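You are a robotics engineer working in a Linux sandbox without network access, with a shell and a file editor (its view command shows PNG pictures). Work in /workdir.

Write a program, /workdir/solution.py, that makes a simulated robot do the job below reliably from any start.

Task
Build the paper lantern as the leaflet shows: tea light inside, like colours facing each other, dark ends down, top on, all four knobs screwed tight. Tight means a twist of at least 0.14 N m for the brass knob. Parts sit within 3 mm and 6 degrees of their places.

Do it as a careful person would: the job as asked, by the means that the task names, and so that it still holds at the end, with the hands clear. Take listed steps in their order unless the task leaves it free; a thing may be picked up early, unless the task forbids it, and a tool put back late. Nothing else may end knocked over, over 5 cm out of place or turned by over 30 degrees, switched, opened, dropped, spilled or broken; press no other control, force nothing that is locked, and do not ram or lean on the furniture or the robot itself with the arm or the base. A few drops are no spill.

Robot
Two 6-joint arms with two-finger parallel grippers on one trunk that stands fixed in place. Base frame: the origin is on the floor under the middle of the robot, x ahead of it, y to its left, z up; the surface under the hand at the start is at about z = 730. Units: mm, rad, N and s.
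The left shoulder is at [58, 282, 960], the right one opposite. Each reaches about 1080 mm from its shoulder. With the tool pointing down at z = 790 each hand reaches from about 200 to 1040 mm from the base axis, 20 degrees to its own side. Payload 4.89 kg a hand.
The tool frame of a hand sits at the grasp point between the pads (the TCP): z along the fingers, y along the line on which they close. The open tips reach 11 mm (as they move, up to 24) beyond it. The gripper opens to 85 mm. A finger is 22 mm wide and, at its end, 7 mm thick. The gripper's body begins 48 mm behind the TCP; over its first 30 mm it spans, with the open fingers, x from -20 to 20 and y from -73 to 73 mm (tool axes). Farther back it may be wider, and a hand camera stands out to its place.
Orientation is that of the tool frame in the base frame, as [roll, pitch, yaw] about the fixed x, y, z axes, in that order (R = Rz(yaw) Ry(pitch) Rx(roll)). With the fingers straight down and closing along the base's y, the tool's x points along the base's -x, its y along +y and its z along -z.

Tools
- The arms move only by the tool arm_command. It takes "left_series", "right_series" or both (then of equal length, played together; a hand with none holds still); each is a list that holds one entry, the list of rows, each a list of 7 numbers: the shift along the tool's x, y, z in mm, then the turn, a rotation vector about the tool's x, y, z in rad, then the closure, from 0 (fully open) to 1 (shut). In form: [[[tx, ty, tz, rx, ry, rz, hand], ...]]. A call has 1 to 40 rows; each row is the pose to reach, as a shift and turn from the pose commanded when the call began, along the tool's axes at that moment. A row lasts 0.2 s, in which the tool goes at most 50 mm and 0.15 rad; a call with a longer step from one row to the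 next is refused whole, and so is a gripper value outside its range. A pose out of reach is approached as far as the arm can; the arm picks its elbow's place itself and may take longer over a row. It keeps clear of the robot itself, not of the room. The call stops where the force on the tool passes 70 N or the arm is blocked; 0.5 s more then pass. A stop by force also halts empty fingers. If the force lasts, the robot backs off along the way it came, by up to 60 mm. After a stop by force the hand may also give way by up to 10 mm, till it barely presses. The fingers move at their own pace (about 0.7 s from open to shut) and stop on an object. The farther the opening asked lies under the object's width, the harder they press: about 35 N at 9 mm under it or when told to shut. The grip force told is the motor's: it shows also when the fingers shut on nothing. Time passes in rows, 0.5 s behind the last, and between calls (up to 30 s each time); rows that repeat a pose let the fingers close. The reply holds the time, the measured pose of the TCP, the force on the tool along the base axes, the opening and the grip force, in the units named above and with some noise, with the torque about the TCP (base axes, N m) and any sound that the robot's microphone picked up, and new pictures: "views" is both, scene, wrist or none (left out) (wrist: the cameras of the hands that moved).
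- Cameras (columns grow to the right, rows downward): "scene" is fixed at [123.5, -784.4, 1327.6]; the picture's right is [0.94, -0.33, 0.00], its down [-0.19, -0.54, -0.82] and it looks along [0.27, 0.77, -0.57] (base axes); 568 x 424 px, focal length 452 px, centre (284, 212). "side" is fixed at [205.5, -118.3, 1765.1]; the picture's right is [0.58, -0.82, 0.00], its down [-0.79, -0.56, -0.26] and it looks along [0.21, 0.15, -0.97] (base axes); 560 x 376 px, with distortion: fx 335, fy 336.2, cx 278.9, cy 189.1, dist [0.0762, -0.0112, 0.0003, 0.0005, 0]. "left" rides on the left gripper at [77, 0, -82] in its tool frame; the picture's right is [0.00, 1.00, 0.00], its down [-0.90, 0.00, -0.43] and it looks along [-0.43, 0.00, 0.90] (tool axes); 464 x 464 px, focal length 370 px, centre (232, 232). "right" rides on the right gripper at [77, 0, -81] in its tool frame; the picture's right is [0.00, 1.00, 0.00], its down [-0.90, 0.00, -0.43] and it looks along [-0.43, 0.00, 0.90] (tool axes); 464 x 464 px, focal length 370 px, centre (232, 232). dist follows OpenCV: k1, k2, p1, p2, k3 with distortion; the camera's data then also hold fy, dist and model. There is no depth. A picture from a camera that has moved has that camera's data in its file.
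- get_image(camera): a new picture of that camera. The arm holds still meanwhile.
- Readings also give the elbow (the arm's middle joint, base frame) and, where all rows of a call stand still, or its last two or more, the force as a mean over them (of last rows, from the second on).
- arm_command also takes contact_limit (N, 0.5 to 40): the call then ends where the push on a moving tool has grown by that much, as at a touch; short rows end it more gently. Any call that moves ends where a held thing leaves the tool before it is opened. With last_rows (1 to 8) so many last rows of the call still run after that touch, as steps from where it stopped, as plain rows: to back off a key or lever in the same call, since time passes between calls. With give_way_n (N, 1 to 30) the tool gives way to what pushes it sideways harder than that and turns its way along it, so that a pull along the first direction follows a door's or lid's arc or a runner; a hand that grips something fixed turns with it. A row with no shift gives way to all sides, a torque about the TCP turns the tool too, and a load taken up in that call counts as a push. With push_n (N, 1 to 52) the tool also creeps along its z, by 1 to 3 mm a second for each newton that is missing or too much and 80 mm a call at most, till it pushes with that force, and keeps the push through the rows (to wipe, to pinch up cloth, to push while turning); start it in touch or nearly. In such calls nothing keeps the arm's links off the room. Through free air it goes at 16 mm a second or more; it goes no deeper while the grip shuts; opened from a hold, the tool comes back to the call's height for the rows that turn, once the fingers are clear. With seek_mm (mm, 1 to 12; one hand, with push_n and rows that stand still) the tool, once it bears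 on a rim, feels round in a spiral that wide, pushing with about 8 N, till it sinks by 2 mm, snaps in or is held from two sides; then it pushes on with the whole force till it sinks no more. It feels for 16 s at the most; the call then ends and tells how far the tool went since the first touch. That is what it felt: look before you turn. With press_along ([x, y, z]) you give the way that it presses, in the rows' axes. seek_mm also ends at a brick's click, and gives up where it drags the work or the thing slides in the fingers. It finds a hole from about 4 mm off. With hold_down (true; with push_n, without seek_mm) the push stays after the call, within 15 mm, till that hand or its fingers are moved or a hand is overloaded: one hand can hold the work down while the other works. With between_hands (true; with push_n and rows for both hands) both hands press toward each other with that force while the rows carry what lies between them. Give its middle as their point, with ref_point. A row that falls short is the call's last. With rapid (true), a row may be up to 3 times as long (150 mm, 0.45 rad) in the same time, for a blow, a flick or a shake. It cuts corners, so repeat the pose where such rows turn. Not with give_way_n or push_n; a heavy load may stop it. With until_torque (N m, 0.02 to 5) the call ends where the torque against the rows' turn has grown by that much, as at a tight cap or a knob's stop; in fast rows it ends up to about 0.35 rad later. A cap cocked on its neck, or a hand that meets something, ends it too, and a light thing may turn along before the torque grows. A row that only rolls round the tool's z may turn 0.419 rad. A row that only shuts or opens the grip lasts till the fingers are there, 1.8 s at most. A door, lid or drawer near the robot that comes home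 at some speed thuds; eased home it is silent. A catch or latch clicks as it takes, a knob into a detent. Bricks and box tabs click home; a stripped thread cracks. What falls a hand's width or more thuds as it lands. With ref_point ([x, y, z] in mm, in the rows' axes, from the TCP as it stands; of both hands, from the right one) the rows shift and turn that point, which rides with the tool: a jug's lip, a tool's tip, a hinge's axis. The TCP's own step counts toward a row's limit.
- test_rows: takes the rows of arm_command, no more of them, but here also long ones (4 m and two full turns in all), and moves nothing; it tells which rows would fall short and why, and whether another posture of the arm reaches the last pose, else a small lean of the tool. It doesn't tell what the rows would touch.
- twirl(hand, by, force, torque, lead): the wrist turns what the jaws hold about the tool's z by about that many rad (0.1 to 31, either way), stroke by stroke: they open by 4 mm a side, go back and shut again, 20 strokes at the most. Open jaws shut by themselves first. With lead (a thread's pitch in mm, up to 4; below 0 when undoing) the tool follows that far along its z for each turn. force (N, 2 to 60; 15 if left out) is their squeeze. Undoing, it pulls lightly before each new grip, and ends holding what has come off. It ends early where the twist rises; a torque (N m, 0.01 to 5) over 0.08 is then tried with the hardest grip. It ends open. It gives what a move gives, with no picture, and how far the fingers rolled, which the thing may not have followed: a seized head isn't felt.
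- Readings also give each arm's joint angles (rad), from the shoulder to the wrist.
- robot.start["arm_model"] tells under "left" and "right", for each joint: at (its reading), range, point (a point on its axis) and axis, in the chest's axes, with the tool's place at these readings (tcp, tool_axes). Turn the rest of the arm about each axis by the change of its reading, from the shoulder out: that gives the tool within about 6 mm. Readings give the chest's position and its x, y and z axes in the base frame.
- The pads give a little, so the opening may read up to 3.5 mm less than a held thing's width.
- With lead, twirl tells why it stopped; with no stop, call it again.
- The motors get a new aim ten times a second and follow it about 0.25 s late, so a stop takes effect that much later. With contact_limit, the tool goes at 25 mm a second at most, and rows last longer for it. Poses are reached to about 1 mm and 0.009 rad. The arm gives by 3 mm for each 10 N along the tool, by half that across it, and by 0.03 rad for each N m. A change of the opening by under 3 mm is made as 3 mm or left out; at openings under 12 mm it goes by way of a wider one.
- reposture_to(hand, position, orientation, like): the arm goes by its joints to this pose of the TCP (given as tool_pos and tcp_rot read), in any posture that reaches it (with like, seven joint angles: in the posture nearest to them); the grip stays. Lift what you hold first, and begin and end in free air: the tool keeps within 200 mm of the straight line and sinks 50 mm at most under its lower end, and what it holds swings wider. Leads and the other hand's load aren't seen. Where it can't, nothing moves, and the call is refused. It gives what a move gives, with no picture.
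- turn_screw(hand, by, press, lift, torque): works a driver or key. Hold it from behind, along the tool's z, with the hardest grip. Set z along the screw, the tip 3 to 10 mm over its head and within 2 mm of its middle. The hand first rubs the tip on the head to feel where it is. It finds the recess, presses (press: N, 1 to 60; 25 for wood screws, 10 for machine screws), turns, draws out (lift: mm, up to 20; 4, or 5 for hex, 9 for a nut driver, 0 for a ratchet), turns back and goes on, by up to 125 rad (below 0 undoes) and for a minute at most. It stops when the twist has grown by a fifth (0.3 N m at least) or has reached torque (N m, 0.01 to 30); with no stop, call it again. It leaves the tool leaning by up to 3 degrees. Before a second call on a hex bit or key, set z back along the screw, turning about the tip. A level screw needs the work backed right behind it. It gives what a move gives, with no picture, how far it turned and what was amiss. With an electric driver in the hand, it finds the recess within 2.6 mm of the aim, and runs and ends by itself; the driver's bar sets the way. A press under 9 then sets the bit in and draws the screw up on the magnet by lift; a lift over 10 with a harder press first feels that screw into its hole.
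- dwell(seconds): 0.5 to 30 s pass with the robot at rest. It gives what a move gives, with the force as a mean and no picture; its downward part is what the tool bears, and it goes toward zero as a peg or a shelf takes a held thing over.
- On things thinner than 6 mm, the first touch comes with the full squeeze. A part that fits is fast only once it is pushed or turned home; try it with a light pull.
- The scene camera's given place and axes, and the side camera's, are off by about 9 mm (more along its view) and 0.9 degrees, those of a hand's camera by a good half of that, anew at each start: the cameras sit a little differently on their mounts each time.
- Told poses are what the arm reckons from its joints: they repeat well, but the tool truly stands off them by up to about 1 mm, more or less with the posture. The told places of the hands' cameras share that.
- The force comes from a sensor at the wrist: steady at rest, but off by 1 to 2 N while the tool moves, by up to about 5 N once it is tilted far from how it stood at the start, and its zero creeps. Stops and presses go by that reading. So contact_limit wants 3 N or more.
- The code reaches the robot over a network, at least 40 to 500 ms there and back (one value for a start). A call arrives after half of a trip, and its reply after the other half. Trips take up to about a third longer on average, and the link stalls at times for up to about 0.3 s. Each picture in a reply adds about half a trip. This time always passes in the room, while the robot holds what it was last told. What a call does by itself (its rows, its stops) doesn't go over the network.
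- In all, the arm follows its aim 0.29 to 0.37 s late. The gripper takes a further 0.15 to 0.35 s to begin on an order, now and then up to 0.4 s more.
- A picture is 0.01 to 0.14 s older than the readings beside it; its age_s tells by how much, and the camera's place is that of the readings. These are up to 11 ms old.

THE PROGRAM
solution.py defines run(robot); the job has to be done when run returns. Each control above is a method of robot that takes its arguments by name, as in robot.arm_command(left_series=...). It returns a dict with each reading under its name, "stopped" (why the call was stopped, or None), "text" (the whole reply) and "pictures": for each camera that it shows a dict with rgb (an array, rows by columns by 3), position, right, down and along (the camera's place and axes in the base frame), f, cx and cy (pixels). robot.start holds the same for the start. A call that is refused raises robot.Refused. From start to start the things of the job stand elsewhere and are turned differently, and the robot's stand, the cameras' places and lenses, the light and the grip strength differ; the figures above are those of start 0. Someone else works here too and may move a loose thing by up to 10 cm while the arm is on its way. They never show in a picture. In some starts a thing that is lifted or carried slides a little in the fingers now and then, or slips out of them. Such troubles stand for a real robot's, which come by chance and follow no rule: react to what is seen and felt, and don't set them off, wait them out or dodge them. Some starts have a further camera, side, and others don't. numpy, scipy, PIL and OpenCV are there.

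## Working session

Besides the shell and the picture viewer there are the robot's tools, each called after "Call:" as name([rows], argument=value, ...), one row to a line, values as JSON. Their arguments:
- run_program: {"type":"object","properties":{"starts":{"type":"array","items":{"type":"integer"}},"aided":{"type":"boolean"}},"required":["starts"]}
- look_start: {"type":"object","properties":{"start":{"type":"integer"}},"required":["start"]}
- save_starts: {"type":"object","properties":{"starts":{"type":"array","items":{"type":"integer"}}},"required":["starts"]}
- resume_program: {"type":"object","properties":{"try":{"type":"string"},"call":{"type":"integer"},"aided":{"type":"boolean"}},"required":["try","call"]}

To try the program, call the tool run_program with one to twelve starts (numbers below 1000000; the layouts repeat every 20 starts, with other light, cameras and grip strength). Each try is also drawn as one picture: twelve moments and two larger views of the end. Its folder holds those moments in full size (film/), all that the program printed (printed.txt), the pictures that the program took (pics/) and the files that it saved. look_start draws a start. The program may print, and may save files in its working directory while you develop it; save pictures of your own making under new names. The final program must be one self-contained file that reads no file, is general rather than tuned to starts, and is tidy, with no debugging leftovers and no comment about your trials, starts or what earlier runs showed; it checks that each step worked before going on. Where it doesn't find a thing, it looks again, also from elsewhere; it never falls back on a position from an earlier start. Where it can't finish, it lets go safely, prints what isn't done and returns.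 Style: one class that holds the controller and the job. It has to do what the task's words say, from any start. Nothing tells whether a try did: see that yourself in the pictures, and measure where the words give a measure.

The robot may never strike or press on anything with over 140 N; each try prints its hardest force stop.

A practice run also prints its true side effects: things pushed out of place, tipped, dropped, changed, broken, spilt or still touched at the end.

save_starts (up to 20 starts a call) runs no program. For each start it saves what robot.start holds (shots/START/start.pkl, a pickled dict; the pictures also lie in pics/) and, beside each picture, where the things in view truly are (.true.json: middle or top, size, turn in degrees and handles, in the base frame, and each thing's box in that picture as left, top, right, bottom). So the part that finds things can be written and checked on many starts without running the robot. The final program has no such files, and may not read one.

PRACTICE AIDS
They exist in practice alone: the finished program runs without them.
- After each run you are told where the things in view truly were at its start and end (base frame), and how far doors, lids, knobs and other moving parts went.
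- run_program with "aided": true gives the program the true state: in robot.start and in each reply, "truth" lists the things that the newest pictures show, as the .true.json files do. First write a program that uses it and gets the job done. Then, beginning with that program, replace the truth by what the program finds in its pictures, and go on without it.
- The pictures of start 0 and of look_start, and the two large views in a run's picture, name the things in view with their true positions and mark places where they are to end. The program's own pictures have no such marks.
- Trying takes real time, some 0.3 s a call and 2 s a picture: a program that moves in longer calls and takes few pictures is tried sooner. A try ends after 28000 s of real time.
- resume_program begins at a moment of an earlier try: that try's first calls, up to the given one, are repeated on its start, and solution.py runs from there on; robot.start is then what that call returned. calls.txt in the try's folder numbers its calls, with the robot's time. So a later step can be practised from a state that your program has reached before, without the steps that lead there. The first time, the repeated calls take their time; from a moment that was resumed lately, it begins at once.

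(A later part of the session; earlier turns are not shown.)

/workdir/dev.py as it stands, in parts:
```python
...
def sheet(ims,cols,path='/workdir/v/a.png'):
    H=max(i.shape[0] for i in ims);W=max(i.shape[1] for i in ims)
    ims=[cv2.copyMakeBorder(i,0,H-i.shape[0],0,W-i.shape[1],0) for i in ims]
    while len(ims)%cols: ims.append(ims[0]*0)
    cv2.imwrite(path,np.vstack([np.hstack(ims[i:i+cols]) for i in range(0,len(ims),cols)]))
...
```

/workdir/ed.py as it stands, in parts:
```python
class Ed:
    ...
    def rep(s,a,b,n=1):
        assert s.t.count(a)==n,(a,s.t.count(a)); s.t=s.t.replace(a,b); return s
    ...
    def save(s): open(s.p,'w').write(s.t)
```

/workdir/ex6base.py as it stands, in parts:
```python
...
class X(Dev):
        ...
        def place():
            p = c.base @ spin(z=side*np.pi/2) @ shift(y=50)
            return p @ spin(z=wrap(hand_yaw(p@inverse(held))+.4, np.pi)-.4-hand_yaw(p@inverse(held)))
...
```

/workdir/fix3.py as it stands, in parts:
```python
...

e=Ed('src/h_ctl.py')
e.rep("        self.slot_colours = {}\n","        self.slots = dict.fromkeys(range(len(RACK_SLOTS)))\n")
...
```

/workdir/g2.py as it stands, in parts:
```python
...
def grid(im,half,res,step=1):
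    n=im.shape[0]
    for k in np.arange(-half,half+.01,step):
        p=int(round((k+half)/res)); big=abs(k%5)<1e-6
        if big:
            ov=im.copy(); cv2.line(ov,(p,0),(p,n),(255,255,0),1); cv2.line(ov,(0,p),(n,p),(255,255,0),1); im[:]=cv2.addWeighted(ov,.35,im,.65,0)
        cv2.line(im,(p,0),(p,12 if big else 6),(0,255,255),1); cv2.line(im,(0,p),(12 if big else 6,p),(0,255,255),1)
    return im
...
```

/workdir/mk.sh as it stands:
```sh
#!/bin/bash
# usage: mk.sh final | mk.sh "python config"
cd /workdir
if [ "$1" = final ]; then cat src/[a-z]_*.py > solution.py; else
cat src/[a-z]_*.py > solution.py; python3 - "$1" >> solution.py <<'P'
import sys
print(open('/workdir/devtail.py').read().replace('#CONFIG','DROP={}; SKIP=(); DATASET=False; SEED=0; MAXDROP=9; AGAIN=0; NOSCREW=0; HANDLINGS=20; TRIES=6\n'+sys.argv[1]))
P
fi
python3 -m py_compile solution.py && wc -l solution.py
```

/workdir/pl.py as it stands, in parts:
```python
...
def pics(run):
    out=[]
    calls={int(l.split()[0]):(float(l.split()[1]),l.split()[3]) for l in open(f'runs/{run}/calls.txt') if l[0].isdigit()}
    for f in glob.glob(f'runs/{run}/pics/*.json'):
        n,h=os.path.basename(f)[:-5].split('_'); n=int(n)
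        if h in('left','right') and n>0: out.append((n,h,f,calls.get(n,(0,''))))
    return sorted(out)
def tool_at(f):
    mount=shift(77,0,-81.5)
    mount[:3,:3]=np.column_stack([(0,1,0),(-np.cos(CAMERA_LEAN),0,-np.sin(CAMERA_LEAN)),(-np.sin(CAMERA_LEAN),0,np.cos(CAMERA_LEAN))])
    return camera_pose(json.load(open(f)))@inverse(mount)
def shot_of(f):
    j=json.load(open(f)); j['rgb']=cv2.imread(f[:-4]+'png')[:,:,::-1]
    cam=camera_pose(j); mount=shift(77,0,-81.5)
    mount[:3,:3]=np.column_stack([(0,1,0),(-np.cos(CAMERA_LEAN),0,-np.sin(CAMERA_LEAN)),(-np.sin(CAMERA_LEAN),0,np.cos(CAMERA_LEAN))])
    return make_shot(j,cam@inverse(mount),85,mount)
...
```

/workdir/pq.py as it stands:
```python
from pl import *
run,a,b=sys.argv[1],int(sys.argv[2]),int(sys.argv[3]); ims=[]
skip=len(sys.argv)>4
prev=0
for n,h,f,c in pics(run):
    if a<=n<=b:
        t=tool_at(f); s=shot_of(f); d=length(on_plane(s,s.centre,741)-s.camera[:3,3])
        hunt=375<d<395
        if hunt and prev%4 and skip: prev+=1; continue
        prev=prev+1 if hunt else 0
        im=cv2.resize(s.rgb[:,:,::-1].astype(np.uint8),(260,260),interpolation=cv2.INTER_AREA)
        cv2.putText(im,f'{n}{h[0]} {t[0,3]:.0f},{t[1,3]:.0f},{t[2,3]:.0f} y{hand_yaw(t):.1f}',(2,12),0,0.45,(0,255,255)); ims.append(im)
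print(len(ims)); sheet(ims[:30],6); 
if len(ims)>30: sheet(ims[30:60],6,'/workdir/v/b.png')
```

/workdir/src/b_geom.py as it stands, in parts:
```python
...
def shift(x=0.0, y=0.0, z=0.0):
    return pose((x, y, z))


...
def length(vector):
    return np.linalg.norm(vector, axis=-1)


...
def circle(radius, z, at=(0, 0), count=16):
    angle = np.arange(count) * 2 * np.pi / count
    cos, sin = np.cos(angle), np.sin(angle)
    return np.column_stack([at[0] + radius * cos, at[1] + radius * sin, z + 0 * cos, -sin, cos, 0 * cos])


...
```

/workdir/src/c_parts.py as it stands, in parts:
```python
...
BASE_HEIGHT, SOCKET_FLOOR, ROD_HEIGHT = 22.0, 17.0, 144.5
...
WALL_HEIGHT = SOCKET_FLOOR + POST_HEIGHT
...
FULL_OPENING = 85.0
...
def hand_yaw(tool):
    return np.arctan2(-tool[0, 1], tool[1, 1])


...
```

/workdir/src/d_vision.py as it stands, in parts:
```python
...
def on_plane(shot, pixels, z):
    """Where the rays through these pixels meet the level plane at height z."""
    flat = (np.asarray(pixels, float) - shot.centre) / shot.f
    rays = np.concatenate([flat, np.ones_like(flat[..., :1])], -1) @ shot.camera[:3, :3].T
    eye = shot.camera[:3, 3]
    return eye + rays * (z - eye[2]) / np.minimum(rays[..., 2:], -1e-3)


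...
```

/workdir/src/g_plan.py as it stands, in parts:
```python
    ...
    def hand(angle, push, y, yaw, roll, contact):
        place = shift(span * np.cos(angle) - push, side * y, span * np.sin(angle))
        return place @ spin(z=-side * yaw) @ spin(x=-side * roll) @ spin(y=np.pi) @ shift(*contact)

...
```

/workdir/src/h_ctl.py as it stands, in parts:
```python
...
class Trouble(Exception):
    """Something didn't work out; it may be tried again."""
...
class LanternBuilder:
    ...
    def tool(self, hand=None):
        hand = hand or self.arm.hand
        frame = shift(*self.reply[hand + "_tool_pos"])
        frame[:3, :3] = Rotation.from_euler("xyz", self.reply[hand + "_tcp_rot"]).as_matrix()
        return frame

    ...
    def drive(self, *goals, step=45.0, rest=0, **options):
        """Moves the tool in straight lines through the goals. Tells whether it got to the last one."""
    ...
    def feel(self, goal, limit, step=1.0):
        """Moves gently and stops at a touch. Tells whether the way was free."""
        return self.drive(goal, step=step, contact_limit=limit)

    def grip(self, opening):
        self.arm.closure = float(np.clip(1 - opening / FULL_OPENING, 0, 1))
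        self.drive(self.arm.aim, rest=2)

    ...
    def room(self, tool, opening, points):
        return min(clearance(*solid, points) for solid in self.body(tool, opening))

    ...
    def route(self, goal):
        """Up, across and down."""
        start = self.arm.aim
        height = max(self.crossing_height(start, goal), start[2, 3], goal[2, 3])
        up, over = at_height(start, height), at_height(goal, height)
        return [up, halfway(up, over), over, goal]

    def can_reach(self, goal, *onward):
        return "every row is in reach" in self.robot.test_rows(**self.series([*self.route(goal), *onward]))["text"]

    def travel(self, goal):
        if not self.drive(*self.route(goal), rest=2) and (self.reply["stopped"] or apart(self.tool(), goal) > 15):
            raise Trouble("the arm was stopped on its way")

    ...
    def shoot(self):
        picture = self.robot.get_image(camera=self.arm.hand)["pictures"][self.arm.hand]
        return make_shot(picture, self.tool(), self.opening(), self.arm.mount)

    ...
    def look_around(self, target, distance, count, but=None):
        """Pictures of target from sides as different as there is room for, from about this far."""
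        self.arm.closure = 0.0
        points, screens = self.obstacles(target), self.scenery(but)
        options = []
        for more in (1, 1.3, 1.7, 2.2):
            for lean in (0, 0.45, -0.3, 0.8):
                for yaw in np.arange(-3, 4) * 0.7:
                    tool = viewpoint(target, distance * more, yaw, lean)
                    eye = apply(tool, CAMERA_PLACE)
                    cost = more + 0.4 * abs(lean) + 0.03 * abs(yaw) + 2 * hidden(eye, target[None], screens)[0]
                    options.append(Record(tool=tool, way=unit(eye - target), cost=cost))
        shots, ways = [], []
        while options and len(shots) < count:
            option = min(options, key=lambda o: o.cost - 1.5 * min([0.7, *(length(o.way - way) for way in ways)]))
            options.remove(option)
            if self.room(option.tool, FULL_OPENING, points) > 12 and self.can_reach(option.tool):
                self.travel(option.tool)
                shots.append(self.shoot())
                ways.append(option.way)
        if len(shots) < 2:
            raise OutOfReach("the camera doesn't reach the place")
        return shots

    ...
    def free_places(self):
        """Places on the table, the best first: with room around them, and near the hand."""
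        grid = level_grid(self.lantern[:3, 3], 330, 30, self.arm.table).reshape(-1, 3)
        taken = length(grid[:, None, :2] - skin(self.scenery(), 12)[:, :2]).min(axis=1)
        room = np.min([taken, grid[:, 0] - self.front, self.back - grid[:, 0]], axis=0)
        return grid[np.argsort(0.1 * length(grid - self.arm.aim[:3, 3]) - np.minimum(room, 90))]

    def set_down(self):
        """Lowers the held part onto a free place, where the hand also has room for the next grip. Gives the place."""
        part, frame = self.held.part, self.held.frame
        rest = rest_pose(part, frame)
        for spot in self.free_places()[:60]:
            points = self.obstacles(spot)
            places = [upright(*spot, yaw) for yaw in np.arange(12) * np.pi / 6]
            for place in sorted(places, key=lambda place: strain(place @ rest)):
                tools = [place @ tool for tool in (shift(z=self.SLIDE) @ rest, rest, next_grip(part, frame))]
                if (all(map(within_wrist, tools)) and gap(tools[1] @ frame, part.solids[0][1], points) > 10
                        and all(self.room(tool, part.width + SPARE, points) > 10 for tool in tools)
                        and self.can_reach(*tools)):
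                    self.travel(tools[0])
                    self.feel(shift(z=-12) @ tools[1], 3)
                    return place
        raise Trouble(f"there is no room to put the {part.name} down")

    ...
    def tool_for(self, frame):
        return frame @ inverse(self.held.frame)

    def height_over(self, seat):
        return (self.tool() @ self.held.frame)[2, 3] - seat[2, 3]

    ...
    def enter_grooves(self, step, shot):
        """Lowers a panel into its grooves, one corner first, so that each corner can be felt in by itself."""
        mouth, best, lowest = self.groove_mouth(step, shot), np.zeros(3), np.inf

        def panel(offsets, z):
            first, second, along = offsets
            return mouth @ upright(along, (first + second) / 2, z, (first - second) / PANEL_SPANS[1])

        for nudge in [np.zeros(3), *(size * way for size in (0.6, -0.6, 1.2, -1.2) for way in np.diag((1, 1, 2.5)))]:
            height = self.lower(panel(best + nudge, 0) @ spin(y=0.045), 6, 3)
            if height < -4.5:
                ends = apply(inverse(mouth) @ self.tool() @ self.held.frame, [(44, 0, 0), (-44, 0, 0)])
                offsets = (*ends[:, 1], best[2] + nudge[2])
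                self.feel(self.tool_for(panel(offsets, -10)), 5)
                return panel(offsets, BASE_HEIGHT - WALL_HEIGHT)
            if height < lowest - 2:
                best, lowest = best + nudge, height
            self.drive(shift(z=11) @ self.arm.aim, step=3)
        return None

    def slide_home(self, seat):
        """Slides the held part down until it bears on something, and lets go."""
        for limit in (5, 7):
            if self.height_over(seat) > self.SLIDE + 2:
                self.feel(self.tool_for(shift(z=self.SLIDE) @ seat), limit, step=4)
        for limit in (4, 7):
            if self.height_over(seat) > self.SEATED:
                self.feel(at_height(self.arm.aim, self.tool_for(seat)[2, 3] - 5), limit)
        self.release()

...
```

View /workdir/v/a.png

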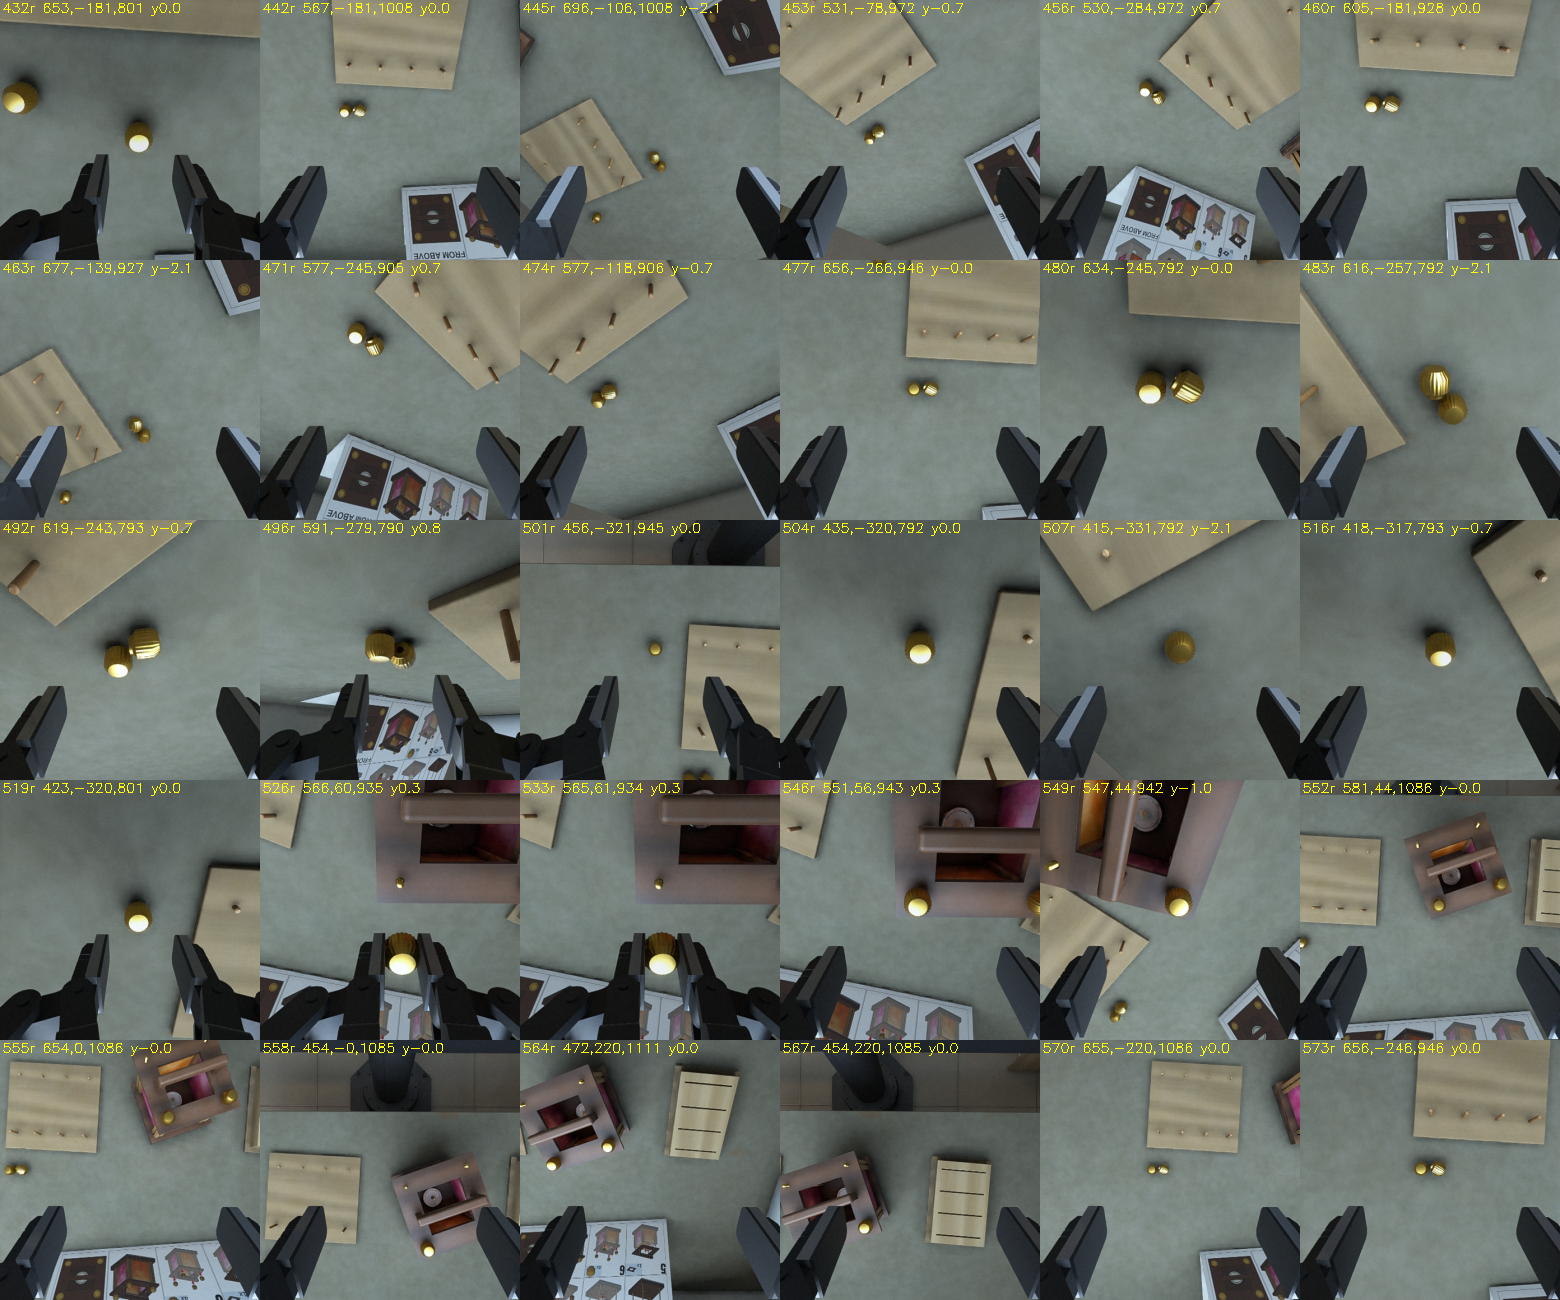

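```bash
cd /workdir && python - <<'EOF'
from pl import *
run='048_start113'
L=[l.split() for l in open(f'runs/{run}/calls.txt') if l[0].isdigit()]
gets=[l for l in L if l[3]=='get_image']
P=pics(run); prev=0
for p,g in zip(P,gets):
    n=int(g[0]); tests=sum(l[3]=='test_rows' for l in L[prev:n]); prev=n
    s=shot_of(p[2]); d=length(on_plane(s,s.centre,741)-s.camera[:3,3])
    if p[0]>640 and (tests>4 or d<260 and tests==0 or True) and not 375<d<395:
        print(p[0],n,g[1],'tests',tests,s.tool[:3,3].round(),s.tool[:3,2].round(2),f'{hand_yaw(s.tool):.2f}',round(d))
EOF
```

```text
642 579 1689.1 tests 1 [537. 114. 944.] [-0.  0. -1.] 1.16 315
645 582 1694.5 tests 1 [ 478. -265.  947.] [-0.43 -0.   -0.9 ] 0.00 313
648 585 1698.7 tests 1 [ 455. -265.  794.] [ 0. -0. -1.] 0.00 149
651 588 1704.6 tests 1 [ 437. -276.  793.] [-0. -0. -1.] -2.10 148
660 597 1712.0 tests 7 [ 440. -262.  795.] [ 0.23 -0.19 -0.96] -0.70 148
663 600 1716.9 tests 1 [ 444. -265.  803.] [-0. -0. -1.] -0.00 158
692 628 1768.1 tests 1 [ 442. -246.  792.] [ 0. -0. -1.] -0.00 147
695 631 1774.0 tests 1 [ 424. -257.  792.] [-0. -0. -1.] -2.10 147
704 640 1781.3 tests 7 [ 427. -243.  794.] [ 0.23 -0.19 -0.96] -0.70 147
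707 643 1786.1 tests 1 [ 414. -201.  788.] [ 0.24 -0.66 -0.72] -1.23 150
739 674 1849.3 tests 1 [ 465. -191.  792.] [-0. -0. -1.] 0.00 147
742 677 1855.2 tests 1 [ 447. -202.  793.] [ 0. -0. -1.] -2.10 148
751 686 1862.8 tests 7 [ 450. -188.  795.] [ 0.23 -0.19 -0.96] -0.70 148
754 689 1867.7 tests 1 [ 453. -191.  802.] [-0.  0. -1.] -0.00 158
763 698 1884.7 tests 1 [528.   5. 944.] [ 0. -0. -1.] -0.14 315
766 701 1889.5 tests 1 [521.  17. 944.] [ 0.  0. -1.] 1.16 315
787 722 1927.0 tests 1 [ 443. -108.  929.] [ 0.  0. -1.] -0.00 299
790 725 1933.1 tests 1 [514. -67. 929.] [-0.  0. -1.] -2.10 298
799 734 1940.7 tests 7 [416. -45. 906.] [ 0.23 -0.19 -0.96] -0.70 300
802 737 1945.8 tests 1 [ 414. -171.  907.] [ 0.23  0.19 -0.96] 0.70 301
806 740 1959.2 tests 1 [ 450. -171. 1087.] [-0.43 -0.   -0.9 ] 0.00 453
809 743 1963.4 tests 1 [ 593. -229.  947.] [-0.43 -0.   -0.9 ] -0.00 313
812 746 1967.5 tests 1 [ 572. -230.  801.] [ 0.  0. -1.] -0.00 157
815 749 1973.6 tests 1 [ 553. -241.  802.] [-0.  0. -1.] -2.10 158
824 758 1980.9 tests 7 [ 556. -228.  802.] [ 0.22 -0.2  -0.95] -0.70 158
827 761 1985.9 tests 1 [ 587. -253.  803.] [-0.43  0.33 -0.84] -0.68 174
858 792 2046.0 tests 1 [ 467. -250.  793.] [-0.  0. -1.] -0.00 148
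861 795 2051.9 tests 1 [ 448. -261.  793.] [ 0. -0. -1.] -2.10 148
871 804 2059.3 tests 7 [ 452. -248.  795.] [ 0.22 -0.19 -0.96] -0.70 148
874 807 2064.9 tests 1 [ 503. -252.  788.] [-0.7   0.01 -0.71] -0.01 168
904 837 2126.4 tests 1 [ 767. -249.  793.] [ 0. -0. -1.] -0.00 148
907 840 2132.4 tests 1 [ 759. -243.  834.] [ 0. -0. -1.] -2.10 194
912 845 2138.3 tests 3 [ 751. -247.  795.] [ 0.23 -0.19 -0.95] -0.70 148
915 848 2143.0 tests 1 [ 755. -250.  802.] [ 0.  0. -1.] 0.00 158
925 858 2162.3 tests 1 [528.   7. 944.] [-0.  0. -1.] -0.14 315
928 861 2167.1 tests 1 [521.  17. 944.] [-0. -0. -1.] 1.16 315
949 881 2202.1 tests 1 [ 706. -250.  929.] [-0.  0. -1.] 0.01 299
952 884 2208.1 tests 1 [ 778. -208.  929.] [-0.  0. -1.] -2.10 298
960 892 2217.1 tests 6 [ 678. -313.  907.] [ 0.23  0.19 -0.95] 0.70 302
963 895 2221.9 tests 1 [ 678. -186.  907.] [ 0.23 -0.19 -0.96] -0.70 301
966 898 2234.9 tests 1 [ 713. -186. 1087.] [-0.43 -0.   -0.9 ] -0.00 452
969 901 2239.0 tests 1 [ 750. -279.  947.] [-0.43 -0.   -0.9 ] 0.00 313
972 904 2243.1 tests 1 [ 728. -279.  793.] [ 0.  0. -1.] 0.00 148
975 907 2248.9 tests 1 [ 709. -290.  794.] [ 0. -0. -1.] -2.10 149
982 914 2255.8 tests 5 [ 713. -277.  794.] [ 0.22 -0.19 -0.96] -0.70 147
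985 917 2261.9 tests 1 [ 723. -297.  805.] [-0.09  0.26 -0.96] 0.73 163
1018 949 2328.3 tests 1 [ 406. -252.  929.] [ 0.  0. -1.] 0.00 299
1021 952 2334.2 tests 1 [ 478. -210.  929.] [-0.  0. -1.] -2.10 299
1030 961 2343.4 tests 7 [ 379. -315.  907.] [ 0.23  0.19 -0.95] 0.70 301
1033 964 2348.1 tests 1 [ 379. -188.  907.] [ 0.23 -0.19 -0.95] -0.69 301
1036 967 2360.8 tests 1 [ 467. -249.  793.] [-0.  0. -1.] -0.00 148
1039 970 2366.7 tests 1 [ 448. -260.  792.] [ 0. -0. -1.] -2.10 147
1048 979 2374.1 tests 7 [ 451. -247.  794.] [ 0.23 -0.19 -0.96] -0.70 147
1051 982 2379.8 tests 1 [ 503. -251.  786.] [-0.72  0.02 -0.69] -0.03 168
1082 1012 2440.9 tests 1 [ 766. -250.  793.] [ 0. -0. -1.] 0.00 147
1085 1015 2446.8 tests 1 [ 757. -245.  833.] [-0.  0. -1.] -2.10 193
1090 1020 2452.5 tests 3 [ 750. -248.  794.] [ 0.22 -0.19 -0.96] -0.70 147
1093 1023 2457.6 tests 1 [ 753. -251.  802.] [ 0.  0. -1.] 0.26 158
1100 1030 2472.5 tests 0 [542.   3. 936.] [ 0.  0. -1.] -0.13 307
1112 1041 2663.7 tests 1 [529.   5. 944.] [-0.    0.01 -1.  ] -0.15 315
1115 1044 2668.3 tests 1 [522.  16. 944.] [ 0. -0. -1.] 1.16 315
1118 1047 2673.6 tests 1 [ 504. -180.  991.] [ 0.  0. -1.] -0.00 367
1121 1050 2679.4 tests 1 [ 635. -106.  990.] [-0.01 -0.   -1.  ] -2.10 367
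1125 1054 2690.1 tests 1 [507. 295. 991.] [ 0. -0. -1.] 0.00 367
1128 1057 2695.9 tests 1 [637. 370. 991.] [-0.  0. -1.] -2.09 367
```

```bash
cd /workdir && python - <<'EOF'
run='048_start113'
L=[l.split() for l in open(f'runs/{run}/calls.txt') if l[0].isdigit()]
for a,b in ((917,934),(982,997),(807,822)):
    print([(l[0],l[3][:4],round(float(l[1])-float(k[1]),1)) for k,l in zip(L[a-1:b],L[a:b])])
EOF
python pq.py 048_start113 820 1100 1
```

```text
[('918', 'arm_', 1.4), ('919', 'arm_', 3.1), ('920', 'arm_', 1.2), ('921', 'arm_', 2.2), ('922', 'arm_', 2.5), ('923', 'arm_', 5.1), ('924', 'test', 3.3), ('925', 'arm_', 3.5), ('926', 'arm_', 5.2), ('927', 'arm_', 2.1), ('928', 'arm_', 2.3), ('929', 'test', 0.5), ('930', 'arm_', 3.0), ('931', 'get_', 0.4), ('932', 'test', 0.6), ('933', 'arm_', 5.0), ('934', 'get_', 0.3)]
[('983', 'arm_', 1.3), ('984', 'arm_', 3.2), ('985', 'arm_', 1.2), ('986', 'arm_', 2.2), ('987', 'arm_', 2.6), ('988', 'test', 0.9), ('989', 'arm_', 5.0), ('990', 'arm_', 5.8), ('991', 'arm_', 2.0), ('992', 'arm_', 2.4), ('993', 'test', 0.4), ('994', 'arm_', 4.1), ('995', 'get_', 0.4), ('996', 'test', 0.5), ('997', 'arm_', 5.0)]
[('808', 'arm_', 1.4), ('809', 'arm_', 3.2), ('810', 'arm_', 1.2), ('811', 'arm_', 2.2), ('812', 'arm_', 2.6), ('813', 'test', 1.0), ('814', 'arm_', 5.0), ('815', 'arm_', 6.1), ('816', 'arm_', 1.9), ('817', 'arm_', 2.4), ('818', 'test', 0.5), ('819', 'arm_', 4.2), ('820', 'get_', 0.4), ('821', 'test', 0.5), ('822', 'arm_', 4.9)]
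40
```

View /workdir/v/a.png

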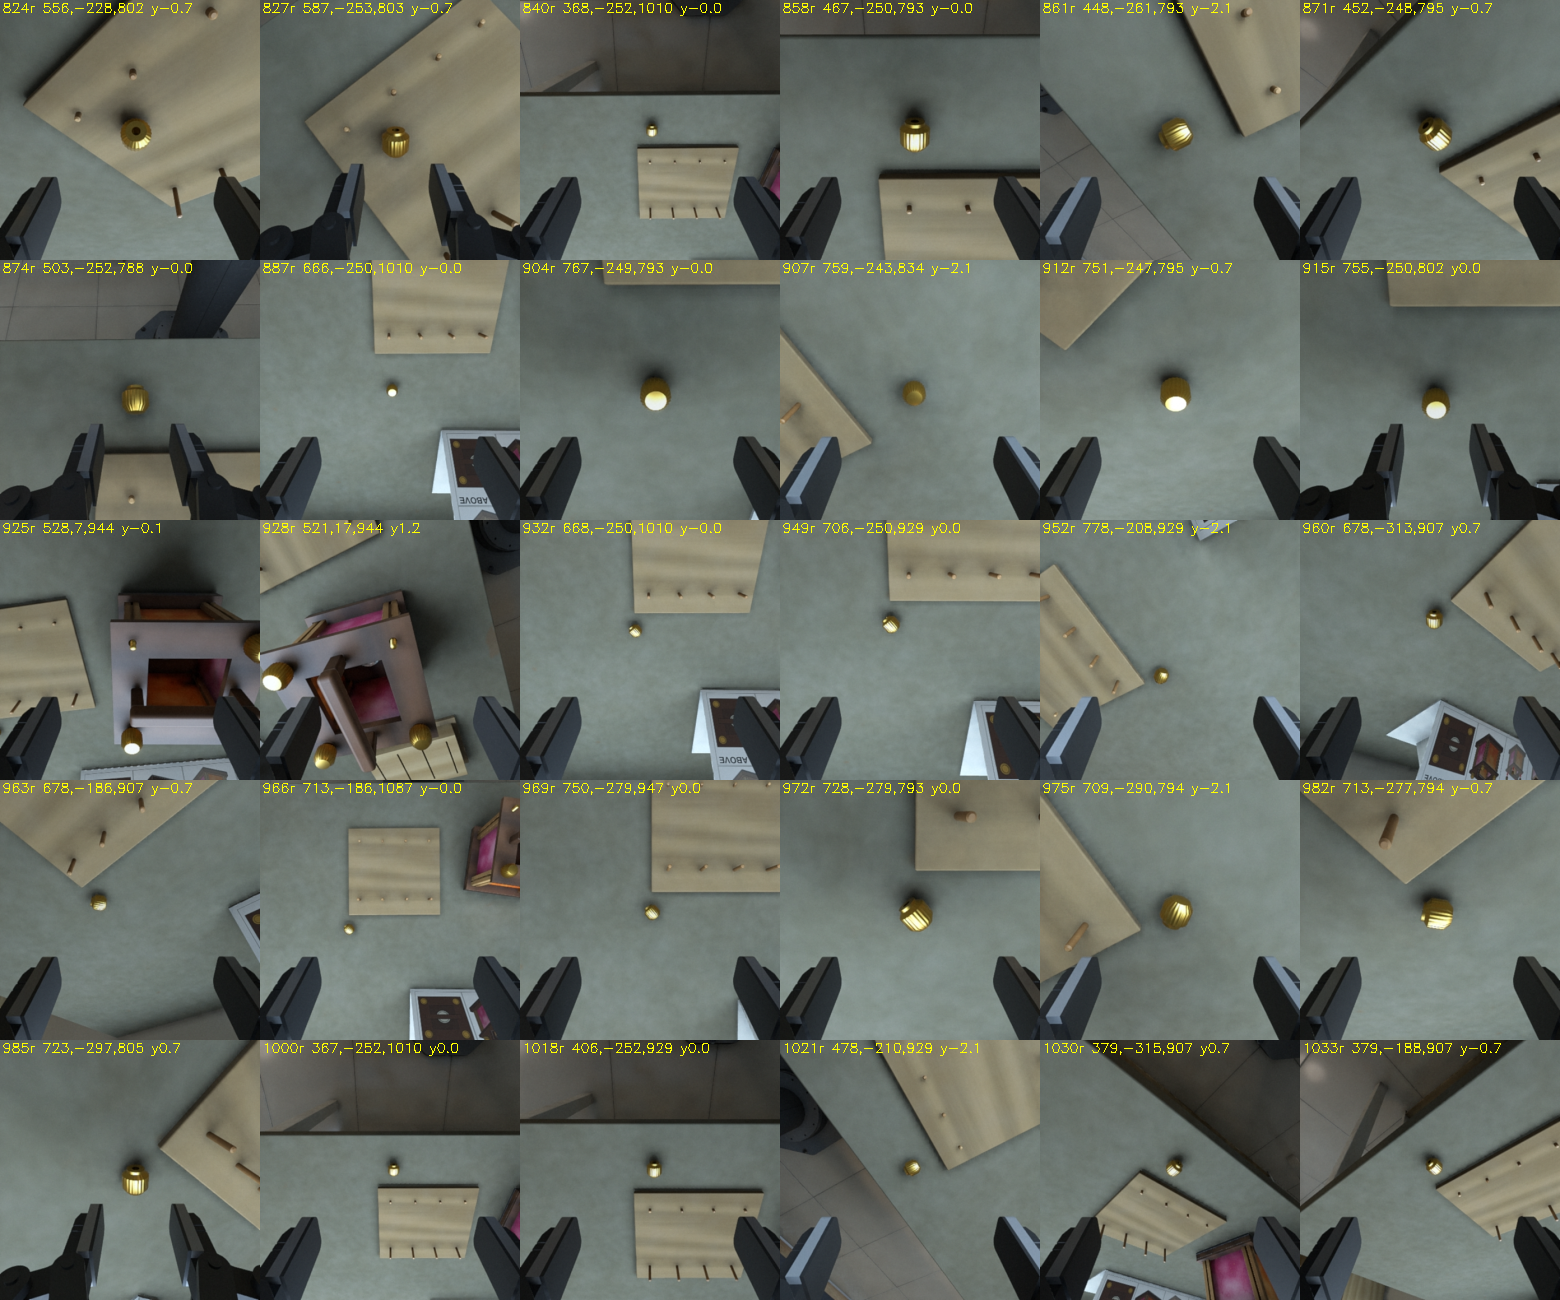

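```bash
cd /workdir && cat ed.py && cat > fix4.py <<'EOF'
from ed import *
e=Ed('src/h_ctl.py')
e.rep('''            if self.room(option.tool, FULL_OPENING, points) > 12 and self.can_reach(option.tool):
                self.travel(option.tool)
                shots.append(self.shoot())
                ways.append(option.way)
''','''            if self.room(option.tool, FULL_OPENING, points) > 12 and self.can_reach(option.tool):
                if self.drive(*self.route(option.tool), rest=2):
                    shots.append(self.shoot())
                    ways.append(option.way)
                elif self.reply["stopped"]:
                    raise Trouble("the arm was stopped on its way")
''')
e.rep('''        """Places on the table, the best first: with room around them, and near the hand."""
''','''        """Places on the table, the best first: with room around them, near the hand, and not yet tried."""
''')
e.rep('''        return grid[np.argsort(0.1 * length(grid - self.arm.aim[:3, 3]) - np.minimum(room, 90))]
''','''        repeats = sum(length(grid[:, :2] - tool[:2, 3]) < 45 for tool in self.tried_grasps)
        order = np.argsort(0.1 * length(grid - self.arm.aim[:3, 3]) + 10 * repeats - np.minimum(room, 90))
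        return grid[order[room[order] > 25]]
''')
e.rep('''        """Lowers the held part onto a free place, where the hand also has room for the next grip. Gives the place."""
''','''        """Lowers the held part onto a free place, where the hand also has room for the next grip, and reach
        to spare. Gives the place."""
''')
e.rep('''self.free_places()[:60]:''','''self.free_places():''')
e.rep('''                        and self.can_reach(*tools)):
''','''                        and self.can_reach(*tools, *(shift(*at) @ tools[2] for at in circle(20, 0, count=4)[:, :3]))):
''')
e.rep('''                self.feel(self.tool_for(panel(offsets, -10)), 5)
                return panel(offsets, BASE_HEIGHT - WALL_HEIGHT)
''','''                self.feel(self.tool_for(panel(offsets, -18)), 5)
                if self.height_over(mouth) < -12:
                    return panel(offsets, BASE_HEIGHT - WALL_HEIGHT)
''')
e.rep('''        for limit in (4, 7):
            if self.height_over(seat) > self.SEATED:
''','''        if self.height_over(seat) > 2 * self.SLIDE:
            raise Trouble(f"the {self.held.part.name} is stuck on its way down")
        for limit in (4, 7):
            if self.height_over(seat) > self.SEATED:
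''')
e.save()
EOF
python fix4.py && ./mk.sh final && python lint.py
```

```text
class Ed:
    def __init__(s,p): s.p='/workdir/'+p; s.t=open(s.p).read()
    def rep(s,a,b,n=1):
        assert s.t.count(a)==n,(a,s.t.count(a)); s.t=s.t.replace(a,b); return s
    def between(s,a,b,new):
        i=s.t.index(a); j=s.t.index(b,i); s.t=s.t[:i]+new+s.t[j:]; return s
    def save(s): open(s.p,'w').write(s.t)
2084 solution.py
unused globals []
Record unused methods []
Trouble unused methods []
OutOfReach unused methods []
LanternBuilder unused methods ['__init__']
unused record fields []
stored never read []
drive UNDEFINED ['rest', 'step']
```

```bash
cd /workdir && python - <<'EOF'
from pl import *
ims=[]
for run in [f'047_start{n}' for n in range(100,110)]+[f'048_start{n}' for n in (*range(110,120),125,128)]:
    L=[p for p in pics(run) if p[1]=='right' and p[0]>340]
    # the last picture that looks down through the top's window from the side
    f=sorted(glob.glob(f'runs/{run}/film/*'))
    cand=[p for p in pics(run) if p[1]=='left' and 925<tool_at(p[2])[2,3]<940 and tool_at(p[2])[2,2]<-0.999]
    im=cv2.resize(cv2.imread(cand[-1][2][:-4]+'png'),(260,260),interpolation=cv2.INTER_AREA)
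    cv2.putText(im,run[-3:]+f' {cand[-1][0]}',(2,14),0,0.5,(0,255,255)); ims.append(im)
sheet(ims,6)
EOF
```

```text
(no output)
```

View /workdir/v/a.png

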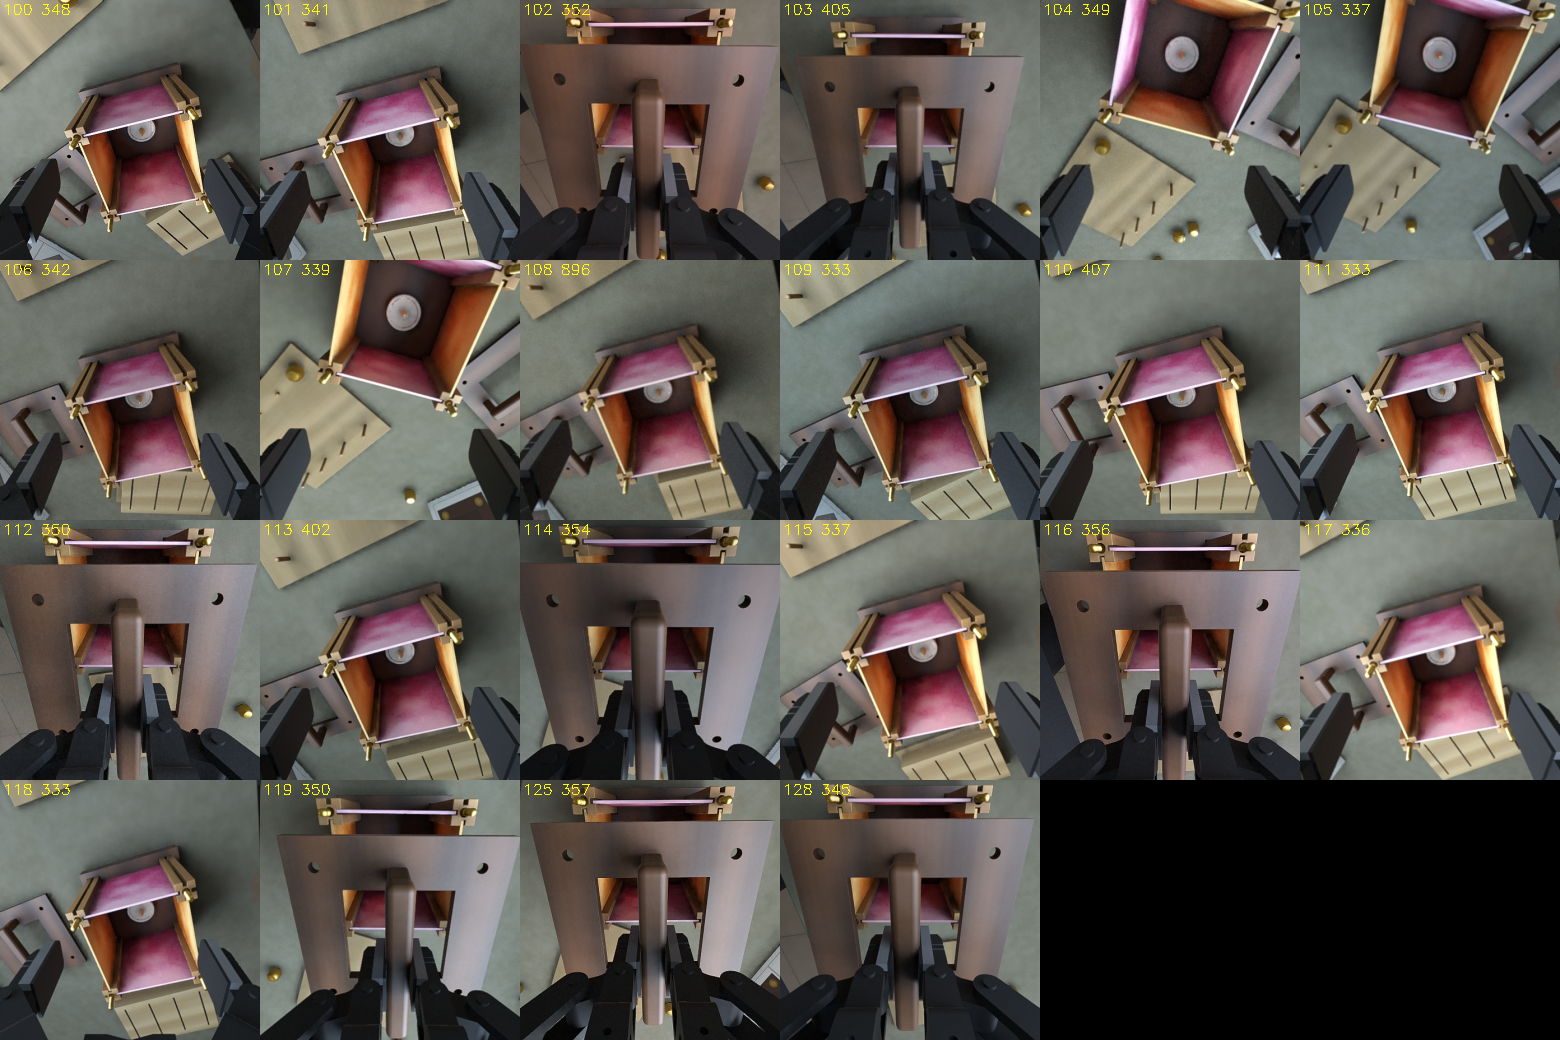

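```bash
cd /workdir && cp solution.py final_v3.py && mkdir -p old9 && cp src/*.py old9/
```

```text
(no output)
```

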